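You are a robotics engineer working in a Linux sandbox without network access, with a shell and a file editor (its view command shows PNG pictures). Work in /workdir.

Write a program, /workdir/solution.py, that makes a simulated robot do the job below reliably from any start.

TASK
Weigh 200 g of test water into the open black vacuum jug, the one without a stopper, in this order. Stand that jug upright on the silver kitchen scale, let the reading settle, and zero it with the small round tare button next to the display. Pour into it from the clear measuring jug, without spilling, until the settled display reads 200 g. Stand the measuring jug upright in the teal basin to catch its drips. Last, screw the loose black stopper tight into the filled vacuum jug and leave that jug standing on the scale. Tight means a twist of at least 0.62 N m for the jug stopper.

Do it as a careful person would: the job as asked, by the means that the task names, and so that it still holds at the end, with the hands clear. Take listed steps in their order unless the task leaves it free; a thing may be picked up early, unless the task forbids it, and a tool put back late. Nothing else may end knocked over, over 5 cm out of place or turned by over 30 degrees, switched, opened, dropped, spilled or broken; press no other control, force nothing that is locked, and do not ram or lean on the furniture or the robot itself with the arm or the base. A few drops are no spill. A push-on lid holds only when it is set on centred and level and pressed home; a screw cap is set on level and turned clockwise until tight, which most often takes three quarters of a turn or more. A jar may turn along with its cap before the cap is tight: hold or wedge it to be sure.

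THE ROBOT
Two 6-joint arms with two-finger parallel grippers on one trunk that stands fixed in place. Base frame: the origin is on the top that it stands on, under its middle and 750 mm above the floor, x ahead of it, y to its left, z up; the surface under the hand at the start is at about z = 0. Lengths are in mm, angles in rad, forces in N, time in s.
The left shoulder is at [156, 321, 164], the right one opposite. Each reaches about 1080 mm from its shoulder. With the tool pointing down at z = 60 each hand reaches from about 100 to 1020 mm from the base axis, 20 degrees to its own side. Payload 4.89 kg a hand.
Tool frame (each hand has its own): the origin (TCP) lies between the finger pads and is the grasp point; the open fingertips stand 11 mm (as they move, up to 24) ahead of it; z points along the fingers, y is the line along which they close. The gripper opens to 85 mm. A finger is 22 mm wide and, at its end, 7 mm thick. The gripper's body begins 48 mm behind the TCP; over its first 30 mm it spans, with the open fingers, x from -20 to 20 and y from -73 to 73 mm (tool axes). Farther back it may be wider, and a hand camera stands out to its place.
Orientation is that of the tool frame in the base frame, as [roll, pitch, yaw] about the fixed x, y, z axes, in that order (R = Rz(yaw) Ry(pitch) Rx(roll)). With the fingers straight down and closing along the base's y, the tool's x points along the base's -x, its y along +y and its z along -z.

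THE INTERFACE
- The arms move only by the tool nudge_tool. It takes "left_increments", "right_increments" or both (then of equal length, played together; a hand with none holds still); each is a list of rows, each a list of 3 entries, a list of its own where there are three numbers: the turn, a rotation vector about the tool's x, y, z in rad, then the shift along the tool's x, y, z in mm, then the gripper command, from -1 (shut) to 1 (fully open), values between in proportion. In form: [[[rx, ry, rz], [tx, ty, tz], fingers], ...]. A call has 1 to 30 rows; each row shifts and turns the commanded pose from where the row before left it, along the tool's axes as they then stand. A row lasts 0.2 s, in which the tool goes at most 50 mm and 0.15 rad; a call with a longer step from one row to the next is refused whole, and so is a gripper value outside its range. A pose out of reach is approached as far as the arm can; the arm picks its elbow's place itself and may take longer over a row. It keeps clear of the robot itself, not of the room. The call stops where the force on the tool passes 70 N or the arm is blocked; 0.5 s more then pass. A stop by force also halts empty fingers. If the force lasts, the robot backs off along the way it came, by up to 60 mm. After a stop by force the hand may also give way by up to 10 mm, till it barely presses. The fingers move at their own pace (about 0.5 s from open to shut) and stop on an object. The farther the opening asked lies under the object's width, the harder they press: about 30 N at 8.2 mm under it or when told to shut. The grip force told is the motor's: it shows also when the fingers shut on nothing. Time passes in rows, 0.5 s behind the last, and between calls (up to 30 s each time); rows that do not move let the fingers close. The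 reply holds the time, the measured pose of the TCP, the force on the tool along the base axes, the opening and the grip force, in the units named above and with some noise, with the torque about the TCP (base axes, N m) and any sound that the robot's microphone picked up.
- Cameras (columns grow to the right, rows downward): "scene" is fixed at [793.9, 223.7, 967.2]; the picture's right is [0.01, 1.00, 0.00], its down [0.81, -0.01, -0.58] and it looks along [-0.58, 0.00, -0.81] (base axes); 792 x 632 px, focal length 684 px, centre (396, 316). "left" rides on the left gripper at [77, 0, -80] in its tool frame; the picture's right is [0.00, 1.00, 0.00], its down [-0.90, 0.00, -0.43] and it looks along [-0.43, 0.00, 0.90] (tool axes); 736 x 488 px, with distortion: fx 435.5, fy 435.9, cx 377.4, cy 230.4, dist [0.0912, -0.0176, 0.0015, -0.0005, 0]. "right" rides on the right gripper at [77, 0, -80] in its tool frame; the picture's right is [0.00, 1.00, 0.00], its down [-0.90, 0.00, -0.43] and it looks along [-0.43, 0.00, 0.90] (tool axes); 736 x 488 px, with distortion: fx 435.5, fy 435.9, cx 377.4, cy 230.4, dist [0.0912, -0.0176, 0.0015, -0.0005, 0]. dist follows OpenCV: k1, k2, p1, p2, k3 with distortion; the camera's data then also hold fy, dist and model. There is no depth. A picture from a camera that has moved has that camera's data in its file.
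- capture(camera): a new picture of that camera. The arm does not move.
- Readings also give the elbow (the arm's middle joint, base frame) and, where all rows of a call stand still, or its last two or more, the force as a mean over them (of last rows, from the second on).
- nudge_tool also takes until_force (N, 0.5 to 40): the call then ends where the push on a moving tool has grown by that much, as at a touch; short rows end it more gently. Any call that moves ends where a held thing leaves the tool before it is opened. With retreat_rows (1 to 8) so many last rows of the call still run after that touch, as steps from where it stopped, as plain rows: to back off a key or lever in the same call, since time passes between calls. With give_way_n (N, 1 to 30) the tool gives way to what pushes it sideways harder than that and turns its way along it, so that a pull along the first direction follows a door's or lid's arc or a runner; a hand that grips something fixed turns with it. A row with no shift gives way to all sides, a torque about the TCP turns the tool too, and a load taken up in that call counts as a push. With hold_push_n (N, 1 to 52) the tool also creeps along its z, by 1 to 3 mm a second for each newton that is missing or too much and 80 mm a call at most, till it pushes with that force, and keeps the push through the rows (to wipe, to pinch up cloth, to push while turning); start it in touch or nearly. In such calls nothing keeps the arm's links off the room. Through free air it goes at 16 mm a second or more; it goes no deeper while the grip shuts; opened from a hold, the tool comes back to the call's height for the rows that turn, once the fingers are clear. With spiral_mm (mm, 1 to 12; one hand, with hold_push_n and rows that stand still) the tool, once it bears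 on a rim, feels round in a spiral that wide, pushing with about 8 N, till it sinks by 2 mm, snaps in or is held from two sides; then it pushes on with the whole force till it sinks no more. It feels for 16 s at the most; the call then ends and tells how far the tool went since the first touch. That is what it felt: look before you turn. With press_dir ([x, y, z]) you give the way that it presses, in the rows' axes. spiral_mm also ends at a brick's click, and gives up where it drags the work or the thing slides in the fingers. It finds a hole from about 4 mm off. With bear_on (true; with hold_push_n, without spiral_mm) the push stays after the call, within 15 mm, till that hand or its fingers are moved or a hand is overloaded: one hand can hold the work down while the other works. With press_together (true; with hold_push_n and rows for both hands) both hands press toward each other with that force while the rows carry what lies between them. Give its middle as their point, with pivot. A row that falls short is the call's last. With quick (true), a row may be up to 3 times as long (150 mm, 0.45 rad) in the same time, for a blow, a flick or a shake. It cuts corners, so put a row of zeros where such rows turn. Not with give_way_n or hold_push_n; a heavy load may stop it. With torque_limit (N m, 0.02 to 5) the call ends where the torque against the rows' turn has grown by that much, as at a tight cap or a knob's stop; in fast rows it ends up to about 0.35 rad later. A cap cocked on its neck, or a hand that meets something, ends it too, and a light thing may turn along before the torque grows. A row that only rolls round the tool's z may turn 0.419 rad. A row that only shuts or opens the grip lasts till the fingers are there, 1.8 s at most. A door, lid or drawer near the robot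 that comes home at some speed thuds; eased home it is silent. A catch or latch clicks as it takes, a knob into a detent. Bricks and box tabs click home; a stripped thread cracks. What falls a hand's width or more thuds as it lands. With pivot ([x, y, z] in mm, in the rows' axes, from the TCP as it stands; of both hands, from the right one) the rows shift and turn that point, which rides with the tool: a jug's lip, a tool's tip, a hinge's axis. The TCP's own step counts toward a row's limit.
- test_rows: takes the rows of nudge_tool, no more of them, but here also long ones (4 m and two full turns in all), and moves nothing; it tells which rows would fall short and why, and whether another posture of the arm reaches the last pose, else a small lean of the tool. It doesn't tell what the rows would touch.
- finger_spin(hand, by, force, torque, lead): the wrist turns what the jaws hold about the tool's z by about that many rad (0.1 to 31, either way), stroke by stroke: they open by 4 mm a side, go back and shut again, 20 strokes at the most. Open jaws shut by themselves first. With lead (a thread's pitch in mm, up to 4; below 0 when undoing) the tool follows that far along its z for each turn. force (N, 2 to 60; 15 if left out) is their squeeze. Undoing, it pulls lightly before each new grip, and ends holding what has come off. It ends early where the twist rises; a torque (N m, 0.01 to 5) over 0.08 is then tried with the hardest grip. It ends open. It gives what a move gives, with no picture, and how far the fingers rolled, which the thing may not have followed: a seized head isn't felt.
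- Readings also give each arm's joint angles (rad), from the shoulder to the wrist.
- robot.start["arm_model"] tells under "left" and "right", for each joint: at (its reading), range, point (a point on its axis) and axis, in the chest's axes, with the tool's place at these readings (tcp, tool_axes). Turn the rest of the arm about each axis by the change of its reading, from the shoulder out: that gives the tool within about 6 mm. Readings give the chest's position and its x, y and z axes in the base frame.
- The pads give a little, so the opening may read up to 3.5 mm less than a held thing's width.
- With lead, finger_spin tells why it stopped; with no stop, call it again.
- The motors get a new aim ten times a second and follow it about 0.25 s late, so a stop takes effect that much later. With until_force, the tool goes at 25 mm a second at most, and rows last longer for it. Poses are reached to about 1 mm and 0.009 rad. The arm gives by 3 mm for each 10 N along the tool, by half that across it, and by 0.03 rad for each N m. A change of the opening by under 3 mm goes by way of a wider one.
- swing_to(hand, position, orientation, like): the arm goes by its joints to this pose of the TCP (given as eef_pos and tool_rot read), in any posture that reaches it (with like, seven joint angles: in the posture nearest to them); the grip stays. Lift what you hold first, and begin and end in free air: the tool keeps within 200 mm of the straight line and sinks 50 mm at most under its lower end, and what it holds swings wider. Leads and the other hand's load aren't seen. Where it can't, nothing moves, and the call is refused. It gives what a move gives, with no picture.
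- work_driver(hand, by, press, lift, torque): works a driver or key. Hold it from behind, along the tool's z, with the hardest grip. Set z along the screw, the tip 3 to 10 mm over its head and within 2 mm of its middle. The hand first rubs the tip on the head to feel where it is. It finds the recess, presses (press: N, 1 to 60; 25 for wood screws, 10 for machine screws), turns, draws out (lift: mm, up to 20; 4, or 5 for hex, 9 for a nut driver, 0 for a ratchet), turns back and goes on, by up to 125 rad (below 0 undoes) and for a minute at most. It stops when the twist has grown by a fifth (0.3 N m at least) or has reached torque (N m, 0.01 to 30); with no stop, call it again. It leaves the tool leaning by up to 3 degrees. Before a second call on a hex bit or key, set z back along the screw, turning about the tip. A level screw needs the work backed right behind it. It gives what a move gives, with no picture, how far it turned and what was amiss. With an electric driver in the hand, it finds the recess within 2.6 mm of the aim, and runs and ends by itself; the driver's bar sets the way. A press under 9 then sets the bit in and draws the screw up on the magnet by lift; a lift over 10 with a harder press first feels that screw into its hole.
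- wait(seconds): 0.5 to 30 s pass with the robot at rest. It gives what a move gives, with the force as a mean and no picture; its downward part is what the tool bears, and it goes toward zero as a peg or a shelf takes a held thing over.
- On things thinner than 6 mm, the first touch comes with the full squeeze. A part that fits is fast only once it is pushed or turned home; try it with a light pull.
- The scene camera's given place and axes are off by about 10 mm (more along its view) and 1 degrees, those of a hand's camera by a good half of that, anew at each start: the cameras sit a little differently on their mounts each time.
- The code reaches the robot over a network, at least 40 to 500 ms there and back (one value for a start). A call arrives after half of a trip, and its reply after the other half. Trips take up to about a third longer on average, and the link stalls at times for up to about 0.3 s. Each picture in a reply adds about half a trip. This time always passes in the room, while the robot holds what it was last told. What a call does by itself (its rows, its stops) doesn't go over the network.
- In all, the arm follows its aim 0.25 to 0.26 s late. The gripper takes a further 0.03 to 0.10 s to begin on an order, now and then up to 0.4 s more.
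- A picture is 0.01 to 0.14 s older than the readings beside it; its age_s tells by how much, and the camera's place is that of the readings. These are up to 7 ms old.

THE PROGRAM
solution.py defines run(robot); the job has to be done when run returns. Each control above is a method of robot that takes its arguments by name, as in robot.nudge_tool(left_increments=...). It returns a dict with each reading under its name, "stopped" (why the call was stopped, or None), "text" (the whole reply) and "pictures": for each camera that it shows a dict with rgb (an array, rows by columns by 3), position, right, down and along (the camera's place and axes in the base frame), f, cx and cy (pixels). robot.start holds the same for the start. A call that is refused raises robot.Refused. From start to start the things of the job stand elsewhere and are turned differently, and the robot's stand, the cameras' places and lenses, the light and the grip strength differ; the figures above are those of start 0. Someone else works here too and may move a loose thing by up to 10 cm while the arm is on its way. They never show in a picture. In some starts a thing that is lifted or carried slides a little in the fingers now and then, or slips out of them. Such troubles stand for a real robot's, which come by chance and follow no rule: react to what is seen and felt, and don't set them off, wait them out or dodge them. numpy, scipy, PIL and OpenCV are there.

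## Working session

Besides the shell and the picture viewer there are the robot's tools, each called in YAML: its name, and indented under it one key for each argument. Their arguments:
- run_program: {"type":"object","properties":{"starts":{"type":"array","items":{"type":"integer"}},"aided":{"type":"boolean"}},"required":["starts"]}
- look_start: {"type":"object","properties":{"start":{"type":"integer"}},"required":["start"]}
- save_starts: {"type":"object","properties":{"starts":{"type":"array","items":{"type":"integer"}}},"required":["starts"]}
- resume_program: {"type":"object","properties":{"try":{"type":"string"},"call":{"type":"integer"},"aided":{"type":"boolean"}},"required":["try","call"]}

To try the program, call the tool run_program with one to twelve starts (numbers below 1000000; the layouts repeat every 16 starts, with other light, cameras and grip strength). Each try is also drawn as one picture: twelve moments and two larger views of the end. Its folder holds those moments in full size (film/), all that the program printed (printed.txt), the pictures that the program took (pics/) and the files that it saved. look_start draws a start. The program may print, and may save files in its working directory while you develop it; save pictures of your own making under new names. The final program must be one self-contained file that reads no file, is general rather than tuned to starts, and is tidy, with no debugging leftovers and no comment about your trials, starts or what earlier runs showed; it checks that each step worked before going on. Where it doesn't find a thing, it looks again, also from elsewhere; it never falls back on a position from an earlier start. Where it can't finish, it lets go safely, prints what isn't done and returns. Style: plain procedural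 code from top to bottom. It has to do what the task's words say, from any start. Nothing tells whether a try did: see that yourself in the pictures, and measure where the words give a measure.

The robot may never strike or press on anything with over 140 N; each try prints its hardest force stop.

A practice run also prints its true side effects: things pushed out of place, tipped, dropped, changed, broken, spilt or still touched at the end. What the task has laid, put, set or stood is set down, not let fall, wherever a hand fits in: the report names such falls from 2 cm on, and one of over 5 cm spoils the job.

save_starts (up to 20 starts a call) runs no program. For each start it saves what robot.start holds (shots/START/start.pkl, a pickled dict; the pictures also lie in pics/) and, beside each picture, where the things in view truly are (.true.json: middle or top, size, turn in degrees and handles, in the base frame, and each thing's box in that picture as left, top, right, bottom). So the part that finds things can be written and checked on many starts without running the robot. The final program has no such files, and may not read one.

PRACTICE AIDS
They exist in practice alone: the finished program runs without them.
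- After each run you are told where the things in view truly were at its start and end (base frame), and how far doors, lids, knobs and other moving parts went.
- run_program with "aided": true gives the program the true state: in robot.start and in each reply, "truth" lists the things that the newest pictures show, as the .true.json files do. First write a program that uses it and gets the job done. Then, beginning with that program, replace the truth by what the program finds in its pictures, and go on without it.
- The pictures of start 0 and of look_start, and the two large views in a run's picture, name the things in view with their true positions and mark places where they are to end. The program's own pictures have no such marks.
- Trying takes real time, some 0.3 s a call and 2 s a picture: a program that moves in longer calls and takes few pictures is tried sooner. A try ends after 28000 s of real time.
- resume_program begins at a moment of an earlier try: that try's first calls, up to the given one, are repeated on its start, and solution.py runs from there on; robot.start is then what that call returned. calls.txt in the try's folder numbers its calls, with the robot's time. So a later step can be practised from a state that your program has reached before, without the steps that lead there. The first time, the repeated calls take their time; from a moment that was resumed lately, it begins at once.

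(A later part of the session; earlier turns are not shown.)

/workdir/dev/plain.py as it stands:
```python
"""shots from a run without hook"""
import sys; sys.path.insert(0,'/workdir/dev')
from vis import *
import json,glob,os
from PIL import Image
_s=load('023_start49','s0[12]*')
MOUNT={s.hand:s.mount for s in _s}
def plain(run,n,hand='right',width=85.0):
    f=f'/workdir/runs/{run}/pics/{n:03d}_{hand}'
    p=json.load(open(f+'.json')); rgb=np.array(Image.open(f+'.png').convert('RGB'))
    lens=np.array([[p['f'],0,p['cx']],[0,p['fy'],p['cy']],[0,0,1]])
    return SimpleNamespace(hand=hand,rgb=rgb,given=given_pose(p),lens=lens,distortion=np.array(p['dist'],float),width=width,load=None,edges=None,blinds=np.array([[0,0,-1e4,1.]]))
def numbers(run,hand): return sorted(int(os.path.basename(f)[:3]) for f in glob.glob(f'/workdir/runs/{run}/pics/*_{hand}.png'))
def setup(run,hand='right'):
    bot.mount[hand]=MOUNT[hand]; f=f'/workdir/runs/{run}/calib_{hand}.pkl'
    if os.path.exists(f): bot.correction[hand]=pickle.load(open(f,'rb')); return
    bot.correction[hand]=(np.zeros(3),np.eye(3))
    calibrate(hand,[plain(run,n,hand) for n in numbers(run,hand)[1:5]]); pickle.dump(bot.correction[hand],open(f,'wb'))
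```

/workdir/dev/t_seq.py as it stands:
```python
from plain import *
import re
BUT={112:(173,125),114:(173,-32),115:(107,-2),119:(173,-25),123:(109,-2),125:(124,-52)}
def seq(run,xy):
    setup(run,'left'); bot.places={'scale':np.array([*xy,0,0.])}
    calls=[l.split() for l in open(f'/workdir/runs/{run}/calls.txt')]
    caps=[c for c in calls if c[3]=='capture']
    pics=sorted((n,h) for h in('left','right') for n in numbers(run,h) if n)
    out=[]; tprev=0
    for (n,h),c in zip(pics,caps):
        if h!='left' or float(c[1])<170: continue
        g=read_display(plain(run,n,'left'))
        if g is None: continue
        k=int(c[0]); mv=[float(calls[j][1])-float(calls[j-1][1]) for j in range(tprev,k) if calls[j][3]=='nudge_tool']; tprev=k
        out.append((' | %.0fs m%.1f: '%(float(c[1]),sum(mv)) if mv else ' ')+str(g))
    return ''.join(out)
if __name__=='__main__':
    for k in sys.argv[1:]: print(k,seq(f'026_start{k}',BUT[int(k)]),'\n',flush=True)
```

run_program:
  starts: [137,138,140,143,146,147]

```text
start 137: the program ran to its end; ended at 761 s after 479 calls; force stops 0; side effects: none; picture: runs/033_start137/film.png
truly, at the start (base frame, mm): vacuum jug middle [378.0, 371.0, 100.0], turned 166.0 degrees; kitchen scale pan top [258.0, 162.0, 18.0], turned -90.0 degrees; kitchen scale tare button middle [173.0, 110.0, 19.0], slid to -0.0 (shut 0.0, open 2.0); measuring jug middle [445.0, -150.0, 73.0], turned 83.0 degrees; basin top [460.0, 142.0, 4.0], turned -90.0 degrees; tester head middle [537.0, 580.0, 394.0], slid to 0.0 (shut 0.0, open 107.0); limit switch plunger middle [600.0, 526.0, 265.0], slid to -0.0 (shut 0.0, open 8.0); yellow test button middle [414.0, 770.0, 95.0], slid to -0.0 (shut 0.0, open 4.0); red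 main switch middle [579.0, -402.0, 81.0], turned to 90.0 degrees (shut 0.0, open 90.0); leak tester plug middle [623.0, 780.0, 100.0], turned -90.0 degrees; green start button middle [579.0, -458.0, 75.0], slid to -0.0 (shut 0.0, open 4.0); red stop button middle [579.0, -502.0, 75.0], slid to -0.0 (shut 0.0, open 4.0); rubber stamp middle [600.0, -178.0, 39.0], turned -90.0 degrees
truly, at the end (base frame, mm): vacuum jug middle [281.0, 167.0, 118.0], turned -180.0 degrees; kitchen scale tare button middle [173.0, 110.0, 19.0], slid to -0.0 (shut 0.0, open 2.0); measuring jug middle [462.0, 137.0, 77.0], turned -90.0 degrees; basin top [460.0, 142.0, 4.0], turned -90.0 degrees; jug stopper middle [262.0, 167.0, 219.0], turned -25.0 degrees; kitchen scale middle [240.0, 162.0, 9.0], turned -90.0 degrees; red main switch middle [579.0, -402.0, 81.0], turned to 90.0 degrees (shut 0.0, open 90.0)
truly, parts that move: kitchen scale tare button slides from 0 (shut) to 2 (open) mm: -0 at the start, -0 to 1.6 on the way, -0 at the end; tester head slides from 0 (shut) to 107 (open) mm: 0 at the start, 0 to 0 on the way, 0 at the end; limit switch plunger slides from 0 (shut) to 8 (open) mm: -0 at the start, -0 to -0 on the way, -0 at the end; yellow test button slides from 0 (shut) to 4 (open) mm: -0 at the start, -0 to -0 on the way, -0 at the end; red main switch turns from 0 (shut) to 90 (open) degrees: 90 at the start, 90 to 90 on the way, 90 at the end; green start button slides from 0 (shut) to 4 (open) mm: -0 at the start, -0 to -0 on the way, -0 at the end; red stop button slides from 0 (shut) to 4 (open) mm: -0 at the start, -0 to -0 on the way, -0 at the end; pressure screw turns from 0 (shut) to 180 (open) degrees: -0 at the start, -0 to -0 on the way, -0 at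 the end
The job is done.

start 138: the program ran to its end; ended at 721 s after 439 calls; force stops 0; side effects: none; picture: runs/033_start138/film.png
truly, at the start (base frame, mm): vacuum jug middle [288.0, 434.0, 100.0], turned -90.0 degrees; kitchen scale pan top [258.0, 132.0, 18.0], turned -90.0 degrees; kitchen scale tare button middle [173.0, 80.0, 19.0], slid to -0.0 (shut 0.0, open 2.0); measuring jug middle [420.0, -133.0, 73.0], turned -90.0 degrees; basin top [457.0, 87.0, 4.0], turned -89.0 degrees; tester head middle [537.0, 580.0, 394.0], slid to 0.0 (shut 0.0, open 107.0); yellow test button middle [414.0, 770.0, 95.0], slid to -0.0 (shut 0.0, open 4.0); plastic basin middle [457.0, 87.0, 28.0], turned -89.0 degrees; leak tester plug middle [623.0, 780.0, 100.0], turned -90.0 degrees
truly, at the end (base frame, mm): vacuum jug middle [284.0, 132.0, 118.0], turned -180.0 degrees; kitchen scale tare button middle [173.0, 80.0, 19.0], slid to -0.0 (shut 0.0, open 2.0); measuring jug middle [461.0, 84.0, 77.0], turned -90.0 degrees; jug stopper middle [265.0, 132.0, 219.0], turned -22.0 degrees; kitchen scale middle [240.0, 132.0, 9.0], turned -90.0 degrees; red main switch middle [579.0, -402.0, 81.0], turned to 90.0 degrees (shut 0.0, open 90.0); rubber stamp middle [600.0, -208.0, 39.0], turned -90.0 degrees
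truly, parts that move: kitchen scale tare button slides from 0 (shut) to 2 (open) mm: -0 at the start, -0 to 1.7 on the way, -0 at the end; tester head slides from 0 (shut) to 107 (open) mm: 0 at the start, 0 to 0 on the way, 0 at the end; yellow test button slides from 0 (shut) to 4 (open) mm: -0 at the start, -0 to -0 on the way, -0 at the end; red main switch turns from 0 (shut) to 90 (open) degrees: 90 at the start, 90 to 90 on the way, 90 at the end; pressure screw turns from 0 (shut) to 180 (open) degrees: -0 at the start, -0 to -0 on the way, -0 at the end; limit switch plunger slides from 0 (shut) to 8 (open) mm: -0 at the start, -0 to -0 on the way, -0 at the end; green start button slides from 0 (shut) to 4 (open) mm: -0 at the start, -0 to -0 on the way, -0 at the end
The display reads 201 g.
The job is done.

start 140: the program ran to its end; ended at 896 s after 460 calls; force stops 0; side effects: none; picture: runs/033_start140/film.png
truly, at the start (base frame, mm): vacuum jug middle [324.0, 527.0, 100.0], turned -28.0 degrees; kitchen scale pan top [184.0, 200.0, 18.0], turned -90.0 degrees; kitchen scale tare button middle [99.0, 148.0, 19.0], slid to -0.0 (shut 0.0, open 2.0); measuring jug middle [346.0, -65.0, 73.0], turned -90.0 degrees; basin top [386.0, 180.0, 4.0], turned -90.0 degrees; tester head middle [537.0, 730.0, 394.0], slid to 0.0 (shut 0.0, open 107.0); plastic basin middle [386.0, 180.0, 28.0], turned -90.0 degrees; batch card middle [526.0, 130.0, 0.0], turned -87.0 degrees; ink pad middle [526.0, -30.0, 8.0], turned -90.0 degrees; rubber stamp middle [526.0, -140.0, 39.0], turned -90.0 degrees
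truly, at the end (base frame, mm): vacuum jug middle [209.0, 204.0, 118.0], turned 179.0 degrees; kitchen scale tare button middle [99.0, 148.0, 19.0], slid to -0.0 (shut 0.0, open 2.0); measuring jug middle [387.0, 170.0, 77.0], turned -89.0 degrees; jug stopper middle [190.0, 204.0, 219.0], turned -18.0 degrees; spray bottle trigger middle [383.0, -475.0, 225.0], turned to -0.0 degrees (shut 0.0, open 20.0); red main switch middle [579.0, -252.0, 81.0], turned to 90.0 degrees (shut 0.0, open 90.0); green start button middle [579.0, -308.0, 75.0], slid to -0.0 (shut 0.0, open 4.0); red stop button middle [579.0, -352.0, 75.0], slid to -0.0 (shut 0.0, open 4.0); kitchen scale middle [166.0, 200.0, 9.0], turned -90.0 degrees; belt speed dial middle [579.0, -408.0, 81.0], turned to 0.0 degrees (shut 0.0, open 90.0)
truly, parts that move: kitchen scale tare button slides from 0 (shut) to 2 (open) mm: -0 at the start, -0 to 1.6 on the way, -0 at the end; tester head slides from 0 (shut) to 107 (open) mm: 0 at the start, 0 to 0 on the way, 0 at the end; red main switch turns from 0 (shut) to 90 (open) degrees: 90 at the start, 90 to 90 on the way, 90 at the end; green start button slides from 0 (shut) to 4 (open) mm: -0 at the start, -0 to -0 on the way, -0 at the end; red stop button slides from 0 (shut) to 4 (open) mm: -0 at the start, -0 to -0 on the way, -0 at the end; belt speed dial turns from 0 (shut) to 90 (open) degrees: 0 at the start, 0 to 0 on the way, 0 at the end; pressure screw turns from 0 (shut) to 180 (open) degrees: -0 at the start, -0 to -0 on the way, -0 at the end; spray bottle trigger turns from 0 (shut) to 20 (open) degrees: -0 at the start, -0 to -0 on the way, -0 at the end
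The job is done.

start 143: the program ran to its end; ended at 793 s after 498 calls; force stops 0; side effects: none; picture: runs/033_start143/film.png
truly, at the start (base frame, mm): vacuum jug middle [329.0, 533.0, 100.0], turned -74.0 degrees; kitchen scale pan top [163.0, 200.0, 18.0], turned -90.0 degrees; kitchen scale tare button middle [78.0, 148.0, 19.0], slid to -0.0 (shut 0.0, open 2.0); measuring jug middle [325.0, -65.0, 73.0], turned -90.0 degrees; basin top [383.0, 220.0, 4.0], turned 92.0 degrees; plastic basin middle [383.0, 220.0, 28.0], turned 92.0 degrees; ink pad middle [505.0, -30.0, 8.0], turned -90.0 degrees; batch card middle [505.0, 130.0, 0.0], turned -87.0 degrees; jug base middle [145.0, -100.0, 90.0], turned 78.0 degrees; pressure screw middle [145.0, -100.0, 81.0], turned to -0.0 degrees (shut 0.0, open 180.0)
truly, at the end (base frame, mm): vacuum jug middle [188.0, 204.0, 118.0], turned 179.0 degrees; kitchen scale tare button middle [78.0, 148.0, 19.0], slid to -0.0 (shut 0.0, open 2.0); measuring jug middle [381.0, 217.0, 77.0], turned -90.0 degrees; basin top [383.0, 220.0, 4.0], turned 92.0 degrees; jug stopper middle [169.0, 205.0, 219.0], turned 36.0 degrees; spray bottle trigger middle [383.0, -475.0, 225.0], turned to -0.0 degrees (shut 0.0, open 20.0); red main switch middle [579.0, -252.0, 81.0], turned to 90.0 degrees (shut 0.0, open 90.0); green start button middle [579.0, -308.0, 75.0], slid to -0.0 (shut 0.0, open 4.0); red stop button middle [579.0, -352.0, 75.0], slid to -0.0 (shut 0.0, open 4.0); kitchen scale middle [145.0, 200.0, 9.0], turned -90.0 degrees; belt speed dial middle [579.0, -408.0, 81.0], turned to 0.0 degrees (shut 0.0, open 90.0)
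truly, parts that move: kitchen scale tare button slides from 0 (shut) to 2 (open) mm: -0 at the start, -0 to 1.6 on the way, -0 at the end; pressure screw turns from 0 (shut) to 180 (open) degrees: -0 at the start, -0 to -0 on the way, -0 at the end; spray bottle trigger turns from 0 (shut) to 20 (open) degrees: -0 at the start, -0 to -0 on the way, -0 at the end; red main switch turns from 0 (shut) to 90 (open) degrees: 90 at the start, 90 to 90 on the way, 90 at the end; green start button slides from 0 (shut) to 4 (open) mm: -0 at the start, -0 to -0 on the way, -0 at the end; red stop button slides from 0 (shut) to 4 (open) mm: -0 at the start, -0 to -0 on the way, -0 at the end; belt speed dial turns from 0 (shut) to 90 (open) degrees: 0 at the start, 0 to 0 on the way, 0 at the end; yellow test button slides from 0 (shut) to 4 (open) mm: -0 at the start, -0 to -0 on the way, -0 at the end
The job is done.

start 146: the program ran to its end; ended at 949 s after 567 calls; force stops 0; side effects: none; picture: runs/033_start146/film.png
truly, at the start (base frame, mm): vacuum jug middle [262.0, 274.0, 100.0], turned 105.0 degrees; kitchen scale pan top [258.0, 20.0, 18.0], turned -90.0 degrees; kitchen scale tare button middle [173.0, -32.0, 19.0], slid to -0.0 (shut 0.0, open 2.0); measuring jug middle [420.0, -245.0, 73.0], turned -90.0 degrees; basin top [460.0, 0.0, 4.0], turned -90.0 degrees; tester head middle [537.0, 480.0, 394.0], slid to 0.0 (shut 0.0, open 107.0); limit switch plunger middle [600.0, 425.0, 265.0], slid to -0.0 (shut 0.0, open 8.0); rubber stamp middle [600.0, -320.0, 39.0], turned -90.0 degrees; red main switch middle [579.0, -502.0, 81.0], turned to 90.0 degrees (shut 0.0, open 90.0); ink pad middle [600.0, -210.0, 8.0], turned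 -90.0 degrees; jug base middle [240.0, -280.0, 90.0], turned 78.0 degrees; pressure screw middle [240.0, -280.0, 81.0], turned to -0.0 degrees (shut 0.0, open 180.0)
truly, at the end (base frame, mm): vacuum jug middle [277.0, 28.0, 118.0], turned 179.0 degrees; kitchen scale tare button middle [173.0, -32.0, 19.0], slid to -0.0 (shut 0.0, open 2.0); measuring jug middle [460.0, -3.0, 77.0], turned -90.0 degrees; basin top [460.0, 0.0, 4.0], turned -90.0 degrees; jug stopper middle [258.0, 28.0, 219.0], turned -24.0 degrees; kitchen scale middle [240.0, 20.0, 9.0], turned -90.0 degrees
truly, parts that move: kitchen scale tare button slides from 0 (shut) to 2 (open) mm: -0 at the start, -0 to 1.5 on the way, -0 at the end; tester head slides from 0 (shut) to 107 (open) mm: 0 at the start, 0 to 0 on the way, 0 at the end; limit switch plunger slides from 0 (shut) to 8 (open) mm: -0 at the start, -0 to -0 on the way, -0 at the end; red main switch turns from 0 (shut) to 90 (open) degrees: 90 at the start, 90 to 90 on the way, 90 at the end; pressure screw turns from 0 (shut) to 180 (open) degrees: -0 at the start, -0 to -0 on the way, -0 at the end
The job is done.

start 147: the program ran to its end; ended at 1326 s after 804 calls; force stops 0; side effects: none; picture: runs/033_start147/film.png
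truly, at the start (base frame, mm): vacuum jug middle [235.0, 332.0, 100.0], turned -75.0 degrees; kitchen scale pan top [192.0, 50.0, 18.0], turned -90.0 degrees; kitchen scale tare button middle [107.0, -2.0, 19.0], slid to -0.0 (shut 0.0, open 2.0); measuring jug middle [354.0, -215.0, 73.0], turned -90.0 degrees; basin top [401.0, 48.0, 4.0], turned 86.0 degrees; tester head middle [537.0, 580.0, 394.0], slid to 0.0 (shut 0.0, open 107.0); plastic basin middle [401.0, 48.0, 28.0], turned 86.0 degrees; batch card middle [534.0, -20.0, 0.0], turned -87.0 degrees; sticker middle [559.0, 132.0, 4.0], turned -90.0 degrees
truly, at the end (base frame, mm): vacuum jug middle [214.0, 57.0, 118.0], turned 180.0 degrees; kitchen scale tare button middle [107.0, -2.0, 19.0], slid to -0.0 (shut 0.0, open 2.0); measuring jug middle [399.0, 45.0, 77.0], turned -92.0 degrees; basin top [401.0, 48.0, 4.0], turned 86.0 degrees; jug stopper middle [195.0, 57.0, 219.0], turned -23.0 degrees; kitchen scale middle [174.0, 50.0, 9.0], turned -90.0 degrees; red main switch middle [579.0, -402.0, 81.0], turned to 90.0 degrees (shut 0.0, open 90.0); rubber stamp middle [534.0, -290.0, 39.0], turned -90.0 degrees
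truly, parts that move: kitchen scale tare button slides from 0 (shut) to 2 (open) mm: -0 at the start, -0 to 1.1 on the way, -0 at the end; tester head slides from 0 (shut) to 107 (open) mm: 0 at the start, 0 to 0 on the way, 0 at the end; pressure screw turns from 0 (shut) to 180 (open) degrees: 0 at the start, 0 to 0 on the way, 0 at the end; red main switch turns from 0 (shut) to 90 (open) degrees: 90 at the start, 90 to 90 on the way, 90 at the end; green start button slides from 0 (shut) to 4 (open) mm: -0 at the start, -0 to -0 on the way, -0 at the end
Trying to zero the scale: the display does not show zero.
The display reads 201 g.
Trying to stand the measuring jug in the basin: the measuring jug did not come to stand where it should.
The job is done.
```

```bash
cd /workdir; cmp solution.py dev/solution_032.py && echo same; cd dev; cat > t_seq2.py <<'E'
from t_seq import *
B={137:(173,110),138:(173,80),140:(99,148),143:(78,148),146:(173,-32),147:(107,-2)}
for k,xy in B.items(): print(k,seq(f'033_start{k}',xy),'\n',flush=True)
E
timeout 550 python3 t_seq2.py
```

```text
same
137  | 187s m-626.7: 464 464 464 464 | 203s m9.1: 464 | 225s m13.7: 0 0 0 0 | 252s m15.7: 0 0 0 0 | 316s m39.4: 0 0 | 333s m7.8: 0 0 0 | 341s m3.9: 0 0 | 347s m3.9: 0 0 | 353s m3.7: 7 15 | 359s m3.6: 45 61 71 | 366s m3.3: 97 113 122 128 | 375s m3.1: 146 158 167 173 177 180 182 183 | 389s m2.4: 186 182 | 393s m2.6: 183 187 191 | 399s m2.2: 192 192 192 | 408s m5.1: 192 193 194 195 195 | 417s m2.2: 195 195 195 | 428s m6.7: 195 195 195 | 440s m7.2: 196 196 196 | 451s m6.8: 198 198 198 | 461s m6.0: 198 198 198 | 472s m6.0: 199 199 199 | 482s m5.3: 199 199 199 | 491s m5.5: 199 199 199 | 502s m5.9: 200 200 200 | 512s m6.8: 200 200 200 

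138  | 194s m-583.5: 464 464 464 464 | 229s m20.8: 0 0 0 0 | 257s m16.1: 0 0 0 0 | 305s m25.9: 0 0 | 318s m5.9: 0 0 0 | 326s m3.5: 0 0 | 333s m3.8: 0 0 | 339s m3.9: 11 22 | 345s m4.0: 53 71 81 | 353s m4.2: 110 125 134 140 | 362s m2.9: 154 166 172 176 178 | 372s m2.4: 181 187 | 376s m2.3: 185 185 185 | 386s m5.7: 186 190 192 193 195 | 395s m2.3: 196 196 196 | 406s m6.1: 196 196 196 | 417s m6.9: 197 197 197 | 428s m6.3: 198 198 198 | 439s m6.2: 199 199 199 | 449s m5.8: 199 199 199 | 459s m5.5: 199 199 199 | 469s m5.7: 199 199 199 | 479s m5.6: 201 201 201 | 490s m6.7: 201 201 201 

140  | 230s m-743.8: 464 464 464 464 | 249s m9.1: 464 | 280s m17.0: 0 0 0 0 | 316s m19.3: 0 0 0 0 | 378s m30.7: 0 0 | 396s m8.6: 0 0 0 | 407s m4.2: 0 0 | 414s m4.3: 0 0 | 422s m3.6: 7 15 | 429s m3.9: 44 63 73 | 439s m3.9: 97 111 119 | 449s m4.2: 147 161 169 174 172 | 462s m2.9: 174 180 185 187 189 190 | 478s m3.2: 192 193 193 | 486s m2.7: 193 193 193 | 500s m7.4: 194 194 194 | 514s m7.5: 194 194 194 | 528s m7.6: 195 195 195 | 542s m7.6: 196 196 196 | 556s m7.6: 198 198 198 | 570s m7.3: 198 198 198 | 583s m6.6: 199 199 199 | 596s m6.5: 200 200 200 | 609s m7.6: 200 200 200 

143  | 196s m-647.9: 464 464 464 464 | 212s m9.7: 464 | 234s m14.2: 0 0 0 0 | 263s m17.9: 0 0 0 0 | 314s m28.2: 0 0 | 327s m5.9: 0 0 0 | 335s m3.6: 0 0 | 340s m3.8: 0 0 | 346s m3.6: 8 17 | 352s m3.4: 46 61 71 | 359s m3.8: 100 114 123 127 | 368s m3.7: 148 161 168 172 176 178 | 378s m2.6: 184 188 191 193 194 195 196 197 | 391s m2.3: 193 193 193 | 402s m6.7: 193 193 193 | 413s m7.0: 193 193 193 | 424s m7.4: 193 193 193 | 436s m7.6: 195 195 195 | 448s m7.6: 197 197 197 | 459s m6.9: 197 197 197 | 469s m6.6: 198 198 198 | 480s m6.5: 198 198 198 | 491s m6.8: 198 198 198 | 502s m6.8: 199 199 199 | 513s m6.7: 199 199 199 | 523s m6.5: 199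 199 199 | 534s m6.3: 199 199 199 | 544s m6.8: 200 200 200 | 555s m6.8: 200 200 200 

146  | 205s m-804.7: 464 464 464 464 | 222s m9.6: 464 | 254s m18.8: 0 0 0 0 | 320s m41.3: 0 0 0 0 | 373s m27.2: 0 0 | 390s m7.3: 0 0 0 | 399s m4.2: 0 0 | 405s m3.8: 0 0 | 412s m3.5: 5 14 | 418s m3.9: 38 54 63 | 426s m3.8: 90 106 115 119 | 437s m3.8: 139 153 163 167 170 | 448s m3.1: 175 181 185 188 190 191 187 | 462s m2.8: 188 189 | 468s m2.8: 190 191 193 194 194 | 478s m2.4: 195 195 195 | 490s m6.7: 195 195 195 | 502s m7.4: 195 195 195 | 514s m7.1: 195 195 195 | 527s m7.5: 196 196 196 | 539s m7.3: 196 196 196 | 552s m7.5: 198 198 198 | 564s m6.5: 198 198 198 | 576s m7.5: 198 198 198 | 588s m7.1: 198 198 198 | 600s m6.6: 199 199 199 | 612s m6.5: 199 199 199 | 624s m7.0: 199 199 199 | 635s m6.8: 199 199 199 | 646s m5.1: 199 199 199 | 656s m5.9: 199 199 199 | 668s m6.2: 199 199 199 | 679s m6.1: 200 200 200 | 691s m7.0: 200 200 200 

147  | 191s m-1185.7: 464 464 464 464 | 237s m27.8: 464 464 464 464 | 292s m36.0: 464 | 368s m59.9: 0 0 0 0 | 430s m43.9: 0 0 0 0 | 481s m27.6: 0 0 | 494s m6.1: 0 0 0 | 502s m3.7: 0 0 | 508s m3.3: 0 0 | 514s m3.9: 2 7 | 520s m3.8: 26 40 | 526s m3.7: 72 87 97 | 533s m3.3: 128 146 156 164 168 171 173 | 546s m3.0: 170 173 175 | 553s m2.9: 179 183 186 188 189 | 562s m2.6: 191 192 193 194 195 195 | 573s m2.3: 196 196 196 | 584s m6.3: 197 197 197 | 594s m6.6: 197 197 197 | 605s m6.1: 198 198 198 | 615s m6.0: 198 198 198 | 626s m5.9: 198 198 198 | 637s m6.7: 199 199 199 | 647s m6.1: 199 199 199 | 658s m6.1: 199 199 199 | 669s m6.5: 199 199 199 | 679s m6.2: 199 199 199 | 690s m6.5: 199 199 199 | 698s m4.1: 199 199 199 | 706s m3.4: 199 199 199 | 714s m3.6: 199 199 199 | 722s m3.4: 199 199 199 | 730s m3.5: 199 199 199 | 738s m3.6: 199 199 199 | 746s m3.6: 199 199 199 | 755s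 m4.3: 199 199 199 | 764s m4.4: 199 199 199 | 773s m5.0: 199 199 199 | 782s m4.9: 199 199 199 | 792s m5.5: 199 199 199 | 802s m5.4: 199 199 199 | 812s m5.5: 199 199 199 | 822s m5.9: 201 201 201 | 833s m7.1: 201 201 201 | 1004s m123.7: 201 
```

```bash
cd /workdir; for s in 143 140 137; do echo == $s; tail -45 runs/033_start$s/calls.txt | tr '\n' ';'; echo; done; sed -n 1,80p src/a_motion.py
```

```text
== 143
454 709.0 s wait;455 710.5 s nudge_tool;456 711.9 s wait;457 712.1 s capture;458 715.0 s nudge_tool;459 716.1 s wait;460 717.0 s nudge_tool;461 718.2 s wait;462 719.1 s nudge_tool;463 720.3 s wait;464 722.1 s nudge_tool;465 724.8 s nudge_tool;466 727.5 s nudge_tool;467 730.3 s nudge_tool;468 733.0 s nudge_tool;469 735.7 s nudge_tool;470 738.4 s nudge_tool;471 739.3 s nudge_tool;472 741.4 s nudge_tool;473 742.5 s nudge_tool;474 749.2 s nudge_tool;475 750.8 s nudge_tool;476 752.0 s wait;477 752.9 s nudge_tool;478 754.1 s wait;479 755.0 s nudge_tool;480 756.2 s wait;481 758.0 s nudge_tool;482 760.7 s nudge_tool;483 763.5 s nudge_tool;484 766.2 s nudge_tool;485 768.8 s nudge_tool;486 771.1 s nudge_tool;487 772.0 s nudge_tool;488 773.9 s nudge_tool;489 775.0 s nudge_tool;490 776.3 s nudge_tool;491 778.0 s nudge_tool;492 779.3 s nudge_tool;493 779.5 s test_rows;494 786.2 s nudge_tool;495 789.1 s nudge_tool;496 790.5 s wait;497 790.7 s capture;498 792.7 s nudge_tool;
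== 140
416 797.3 s nudge_tool;417 798.8 s wait;418 800.6 s nudge_tool;419 802.3 s wait;420 802.8 s capture;421 806.2 s nudge_tool;422 807.7 s wait;423 809.0 s nudge_tool;424 810.5 s wait;425 812.6 s nudge_tool;426 815.6 s nudge_tool;427 818.6 s nudge_tool;428 821.6 s nudge_tool;429 824.6 s nudge_tool;430 827.7 s nudge_tool;431 830.7 s nudge_tool;432 832.0 s nudge_tool;433 833.6 s nudge_tool;434 835.0 s nudge_tool;435 842.1 s nudge_tool;436 844.0 s nudge_tool;437 845.5 s wait;438 846.8 s nudge_tool;439 848.3 s wait;440 849.6 s nudge_tool;441 851.1 s wait;442 852.4 s nudge_tool;443 854.5 s nudge_tool;444 857.6 s nudge_tool;445 860.6 s nudge_tool;446 863.6 s nudge_tool;447 866.7 s nudge_tool;448 869.9 s nudge_tool;449 871.2 s nudge_tool;450 873.2 s nudge_tool;451 874.7 s nudge_tool;452 876.5 s nudge_tool;453 878.5 s nudge_tool;454 880.1 s nudge_tool;455 880.9 s test_rows;456 888.0 s nudge_tool;457 891.2 s nudge_tool;458 892.9 s wait;459 893.4 s capture;460 896.0 s nudge_tool;
== 137
435 675.8 s nudge_tool;436 677.2 s wait;437 677.4 s capture;438 680.3 s nudge_tool;439 681.5 s wait;440 682.5 s nudge_tool;441 683.7 s wait;442 684.6 s nudge_tool;443 685.8 s wait;444 687.7 s nudge_tool;445 690.4 s nudge_tool;446 693.2 s nudge_tool;447 696.0 s nudge_tool;448 698.7 s nudge_tool;449 701.4 s nudge_tool;450 704.1 s nudge_tool;451 705.1 s nudge_tool;452 707.2 s nudge_tool;453 708.4 s nudge_tool;454 715.2 s nudge_tool;455 716.8 s nudge_tool;456 718.0 s wait;457 719.0 s nudge_tool;458 720.2 s wait;459 721.1 s nudge_tool;460 722.3 s wait;461 723.2 s nudge_tool;462 725.1 s nudge_tool;463 727.8 s nudge_tool;464 730.5 s nudge_tool;465 733.3 s nudge_tool;466 735.9 s nudge_tool;467 738.7 s nudge_tool;468 739.6 s nudge_tool;469 741.4 s nudge_tool;470 742.5 s nudge_tool;471 743.8 s nudge_tool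;472 745.5 s nudge_tool;473 746.9 s nudge_tool;474 747.2 s test_rows;475 754.0 s nudge_tool;476 757.0 s nudge_tool;477 758.4 s wait;478 758.6 s capture;479 760.7 s nudge_tool;
"""Weigh 200 g of water into the open vacuum jug and screw its stopper in.

Lengths are in mm and angles in rad. The place of a thing is [x, y, z, heading]: the
middle of its foot, and the way that its handle points (the scale: away from its display).
A pose is a pair of a position and a rotation matrix.
"""
from contextlib import suppress
from functools import cache, partial
from itertools import combinations, product
from types import SimpleNamespace

import cv2
import numpy as np
from numpy import cos, pi, radians, sin
from scipy.optimize import least_squares, minimize
from scipy.signal import fftconvolve
from scipy.spatial import cKDTree
from scipy.spatial.distance import cdist
from scipy.spatial.transform import Rotation

TARGET_GRAMS = 200
FINAL_TORQUE = 0.85  # N m: with a margin over the 0.62 that counts as tight
LIGHT_PUSH = 8.0  # N
READY_TILT, DRY_TILT, STEEPEST_TILT = 20.0, 47.0, 85.0  # degrees; the measuring jug does not run up to the second
GRAMS_A_DEGREE, LAST_GRAMS = 21.0, 7
STEEPEST_LEAN = 45.0  # degrees that the hand may lean as it sets something down

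UP = np.array([0.0, 0.0, 1.0])
BENCH = (60, 700), (-560, 720)
BRACKET = (-80, -25, 95), (72, 25, 112)  # on the robot's mast
EQUIPMENT = 370.0, 415.0, 410.0  # tall equipment may stand ahead of this point, to its left and below it
NEARBY, FAR = 15.0, 130.0
SLIDE = 6.0  # a load that seems to have moved more than this has slid in the fingers
TRIES = 5
OPEN, HANDLE_OPENING, SHUT = 85.0, 55.0, 0.0
CARRYING = {"speed": 22.0, "spin_speed": 0.08}
ORIGIN, NOTHING = np.zeros(4), np.zeros((0, 4))
JOINTS = [0, 1, 3, 4, 5, 6]
UPPER_ARM = 9  # so many balls stand for it
USUAL_POSTURE = np.array([0.0, -0.4, 0.0, 1.6, 1.2, pi / 2, 0.0])
REST = {"left": np.array([540.0, 200.0, 520.0]), "right": np.array([540.0, -215.0, 470.0])}
WATCH = np.array([600.0, -250.0, 520.0])  # from here the right camera sees the scale while the left hand is over it

# Views of the bench that keep the shoulders from swinging over it: the point looked at, heading and pitch in degrees.
OVERVIEWS = {
    "left": [((490, 260), 0, 70), ((265, 270), 0, 80), ((280, 350), 90, 70), ((300, 70), -90, 70)],
    "right": [((490, -180), 0, 70), ((265, -150), 0, 80), ((330, -20), 90, 72), ((330, -280), -90, 70)],
}

WORDS = {"jug": "vacuum jug", "measure": "measuring jug", "basin": "basin", "stopper": "stopper",
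         "stack": "stack of jug bases", "scale": "scale"}

# Round things as (radius, height) outlines and rings that show clearly; handles as middle lines and half sizes.
OUTLINE = {
    "jug": [(61, 0), (66, 20), (67.5, 50), (62, 100), (53, 150), (46, 170), (37, 189), (39, 195), (30, 200)],
    "measure": [(48.5, 0), (60, 145)],
    "basin": [(78, 0), (110, 56)],
    "stopper": [(27, 0), (35.5, 15), (35.5, 24), (20, 30), (1, 33)],
    "stack": [(60, 0), (60, 108), (1, 108)],
}
RINGS = {
    "jug": [(38, 198.5), (30, 199.5)],
    "measure": [(59.5, 146), (48.5, 0.5), (41.5, 15)],
    "basin": [(110.5, 53)],
    "stopper": [(34.5, 24)],
    "stack": [(56.5, 108), (39, 79), (52, 82), (31.5, 84)],
    "scale": [(8.5, 20.5)],
}
HANDLE = {
    "jug": [(40, 193), (55, 193), (70, 186), (85, 170), (97, 148), (101, 122), (97, 95), (88, 73), (70, 52)],
    "measure": [(61, 134), (80, 134), (90, 130), (95, 120), (95, 30)],
}
# How well a picture must fit to count, and the height and distance at which a thing is looked at.
GOOD_FIT = {"jug": 0.27, "measure": 0.29, "basin": 0.45, "stopper": 0.38, "stack": 0.42, "scale": 0.42}
GOOD_HOLD, SURE_HOLD = {"jug": 0.25, "measure": 0.35}, 0.5
SIGHT = {"jug": (190, 270), "measure": (80, 350), "basin": (30, 420), "stopper": (20, 350), "scale": (20, 380)}
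HANDLE_HALVES = {"jug": np.array([4.5, 10.5, 4.5]), "measure": np.array([6.0, 10.5, 6.5])}
JUG_TOP, JUG_SPOUT = 200.0, 60.0
BASIN_FLOOR = 4.0
STOPPER_GRIP = 32.0
```

```bash
cd /workdir; cat dev/fit_dash.py; grep -n "def check_load" -A62 src/b_vision.py; grep -n "def settled_grams" -B22 -A22 src/b_vision.py
```

```text
import numpy as np, itertools, sys
rng=np.random.default_rng(0)
DATA={112:(1,[0,0,0,2]),114:(7,[0,0,0,2,2,1,0,0,1,0,1]),115:(6,[0,0,1,0,0,1,1,0,1,0,1,0,1]),119:(3,[0,0,0,1,0,1,0,0,1]),123:(7,[0,2,1,0,1,0,0,0,0,0,1,0,2]),
125:(7,[0,0,0,1,0,1,1,1,1,0,1,0,0,0,0,0,0,1]),54:(2,[0,0,1,0,0,2]),37:(6,[1,0,1,0,0,1,0,0,1,0]),40:(3,[0,0,0,0,1,0,0,1,0,1]),49:(6,[0,0,1,2,0,1,1,0,0,1]),76:(2,[0,0,0,2]),79:(6,[0,1,0,0,0,0,2,0,0,1,0,0,0,1,0,1])}
E=np.linspace(-3,4,141)
def table(dwell,p,lag=0.15):
    t=np.arange(0,6,.02); up=(1-np.cos(np.linspace(0,np.pi,8)))/2*5-5
    rows=np.r_[up,[0]*dwell,up[-2::-1]]; x=np.interp(t,np.arange(len(rows))*.2,rows); y=x.copy()
    for i in range(1,len(t)): y[i]=y[i-1]+(x[i]-y[i-1])*.02/lag
    return (np.maximum(0,E[:,None]+y)**p).sum(1)*.02
TAB={(d,p):table(d,p) for d in range(10) for p in (1.,1.5,2.5)}
def start(N): return rng.uniform(-1.0,.8,N),rng.choice([0,0,0,.05,.1,.15,.2,.3],N),rng.uniform(0,1,N)
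def dash(e,acc,d,k,s,p,reset):
    y=k*np.interp(e+rng.normal(0,s,len(e)),E,TAB[d,p]); acc=(0 if reset else acc)+y; n=np.floor(acc); return n,acc-n
def loglik(k,s,p,reset,N=20000):
    L=0
    for m,seq in DATA.values():
        e,c,acc=start(N); dry=0
        for g in seq:
            n,acc=dash(e,acc,m+1,k,s,p,reset); ok=np.flatnonzero(n==g)
            if not len(ok): return -999
            L+=np.log(len(ok)/N); i=rng.choice(ok,N); e,c,acc=e[i],c[i],acc[i]
            dry=0 if g else dry+1
            e=e-c-g/21+(min(.2+.05*dry,.7) if g<m/3 else 0); m-=g
    return L
def play(k,s,p,reset,dwell,inc,ms,N=20000):
    e,c,acc=start(N); e=np.minimum(e,.3); m=rng.choice(ms,N).astype(float); dry=np.zeros(N); cnt=np.zeros(N)
    for it in range(100):
        for mm in range(1,8):
            i=np.flatnonzero((m==mm)&(cnt==it))
            if not len(i): continue
            n,acc[i]=dash(e[i],acc[i],dwell(mm),k,s,p,reset); dry[i]=np.where(n>0,0,dry[i]+1); m[i]-=n; cnt[i]+=1
            e[i]+=-c[i]-n/21+np.where(n<mm/3,inc(m[i],dry[i]),0)
    return 'exact %.3f stuck %.3f n %.0f/%.0f'%((m==0).mean(),(m>0).mean(),cnt.mean(),np.percentile(cnt,95))
if __name__=='__main__':
    R=sorted(((loglik(*a,N=6000),a) for a in itertools.product((1.2,2.2,4,7,12),(.05,.12,.2,.3),(1.,1.5,2.5),(0,1))),reverse=True)
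    for r in R[:14]: print('%.1f'%r[0],r[1])
    S={'now':(lambda m:m+1,lambda m,d:np.minimum(.2+.05*d,.7)),
       'm-1,same':(lambda m:m-1,lambda m,d:np.minimum(.2+.05*d,.7)),
       'm+1,fine':(lambda m:m+1,lambda m,d:np.minimum(.07*np.minimum(m,3)+.015*d,.7)),
       'm-1,fine':(lambda m:m-1,lambda m,d:np.minimum(.07*np.minimum(m,3)+.015*d,.7)),
       'm-1,scaled':(lambda m:m-1,lambda m,d:np.minimum((.1+.025*d)*np.minimum(m,2),.7)),
       '2m-2,scaled':(lambda m:min(2*m-2,8),lambda m,d:np.minimum((.1+.02*d)*np.minimum(m,2.5),.7)),
       '2m-2,fine':(lambda m:min(2*m-2,8),lambda m,d:np.minimum((.06+.015*d)*np.minimum(m,3.5),.7))}
    for r in R[:8:2]:
        print(r[1])
        for n,s in S.items(): print('   %-12s'%n,play(*r[1],*s,[1,2,3,4,5,6,7],6000),'| from 3..7',play(*r[1],*s,[3,4,5,6,7],6000))
416:def check_load(hand, settle=0.7, ignore=0.0):
417-    """See how a load lies in the fingers, where it may slide or swing. Tells the change in mm, if over those to ignore.
418-
419-    The right camera judges the left hand's load too, but from afar only its height and tilt.
420-    """
421-    load, shot = bot.load[hand], look("right", settle)
422-    shot.load = None
423-    if hand == "right":
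424-        tool, freedoms, shifts = tool_pose(shot), [0, 1, 2, 4], (0, -4, 4, -8, 8)
425-    else:
426-        tool, freedoms, shifts = measured(hand), [2, 4], (0,)
427-
428-    def score(slide, blur=0.0):
429-        return load_likeness(load.name, shot, compose(compose(tool, slide), load.pose), blur)
430-
431-    def fit(angles, count):
432-        slides = [(np.array([x, 0.0, z]), turn([0, a, 0])) for x in shifts for z in (0, -4, 4, 8, 12) for a in angles]
433-        slides = slides[:1] + sorted(slides, key=lambda slide: -score(slide, 3.0)[0])[:count]
434-        return max((polish(score, slide, freedoms) for slide in slides), key=score)
435-
436-    best = fit((0, -0.05, 0.05, -0.1, 0.1, -0.16, 0.16), 3)
437-    if load.name == "measure" and (score(best)[1] < SURE_HOLD or np.linalg.norm(turn_vector(best[1])) > 0.12):
438-        best = max(best, fit(np.arange(-0.95, 1.0, 0.06), 6), key=score)
439-    if score(best)[1] < GOOD_HOLD[load.name]:
440-        raise Setback(f"the {WORDS[load.name]} does not lie in the fingers as it should")
441-    points = carried(load.pose, surface(load.name, 20))
442-    change = np.linalg.norm(carried(best, points) - points, axis=1).max()
443-    if change <= ignore:
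444-        return 0.0
445-    load.pose = compose(best, load.pose)
446-    return change
447-
448-
449-# ---------------------------------------------------------------- the display
450-
451-@cache
452-def glyphs():
453-    ink = np.array([[" .+#".index(mark) for mark in row] for row in TYPE], np.float32)
454-    return np.hsplit(cv2.GaussianBlur(cv2.resize(ink, None, fx=3, fy=3), (0, 0), 1.0), 11)
455-
456-
457-def read_display(shot):
458-    """The grams that the display shows in a picture, or None if they cannot be read."""
459-    grey = -cv2.cvtColor(shot.rgb, cv2.COLOR_RGB2GRAY).astype(np.float32)
460-    for count, pitch in ((3, 11.0), (2, 11.85), (1, 11.85)):
461-        middles = [k - (count + 0.6) / 2 for k in range(count)] + [(count + 0.5) / 2]
462-        marks = []
463-        for middle in middles:
464-            down, right = np.mgrid[-30:31, -22.5:23] * pitch / 30
465-            points = DISPLAY + np.stack([2 - down, -right - middle * pitch, 0 * down], axis=-1)
466-            cell = sample(shot, grey, on_thing(bot.places["scale"], points))
467-            marks.append([cv2.dilate(correlation(cell, glyph), np.ones((3, 3))) for glyph in glyphs()])
468-        marks = np.array(marks).reshape(count + 1, 11, -1)
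469-        marks = marks[:, :, (marks[:-1, :10].max(axis=1).sum(axis=0) + marks[-1, 10]).argmax()]
470-        ranked = np.sort(marks[:-1, :10], axis=1)
471-        if min(ranked[:, -1].min(), marks[-1, 10]) > 0.65 and (ranked[:, -1] - ranked[:, -2]).min() > 0.025:
472-            return int("".join(map(str, marks[:-1, :10].argmax(axis=1))))
473-    return None
474-
475-
476-def grams_shown():
477-    """Read the display with the left camera, which has to face it."""
478-    for _ in range(3):
467-            marks.append([cv2.dilate(correlation(cell, glyph), np.ones((3, 3))) for glyph in glyphs()])
468-        marks = np.array(marks).reshape(count + 1, 11, -1)
469-        marks = marks[:, :, (marks[:-1, :10].max(axis=1).sum(axis=0) + marks[-1, 10]).argmax()]
470-        ranked = np.sort(marks[:-1, :10], axis=1)
471-        if min(ranked[:, -1].min(), marks[-1, 10]) > 0.65 and (ranked[:, -1] - ranked[:, -2]).min() > 0.025:
472-            return int("".join(map(str, marks[:-1, :10].argmax(axis=1))))
473-    return None
474-
475-
476-def grams_shown():
477-    """Read the display with the left camera, which has to face it."""
478-    for _ in range(3):
479-        shot = look("left", 0)
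480-        grams = read_display(shot)
481-        if grams is None and locate("scale", [shot], FAR):
482-            grams = read_display(shot)
483-        if grams is not None:
484-            return grams
485-        wait(0.5)
486-    raise Setback("the display cannot be read")
487-
488-
489:def settled_grams():
490-    """The reading once it has stood still for two seconds."""
491-    readings = [grams_shown()]
492-    while len(readings) < 3 or len(set(readings[-3:])) > 1:
493-        if len(readings) > 12:
494-            return int(np.median(readings[-5:]))
495-        wait(0.8)
496-        readings.append(grams_shown())
497-    return readings[-1]
498-
499-
500-def face_display(other=None):
501-    """Bring the left camera to where it sees the display past the jug, and the jug's mouth as well."""
502-    scale, room, mouth = bot.places["scale"], obstacles(), on_thing(bot.places["jug"], JUG_TOP * UP)
503-    display = on_thing(scale, rounded_box(DISPLAY, *DISPLAY_HALVES, 0.5, 12))
504-
505-    def rate(pose):
506-        angles = usual_posture("left", pose)
507-        if angles is None:
508-            return -1000.0
509-        sight = sight_gaps(compose(pose, bot.mount["left"])[0], display, blinds({"left": angles})).min()
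510-        return min(room_at("left", [pose], room, other=other), 10 + 2 * sight)
511-
```

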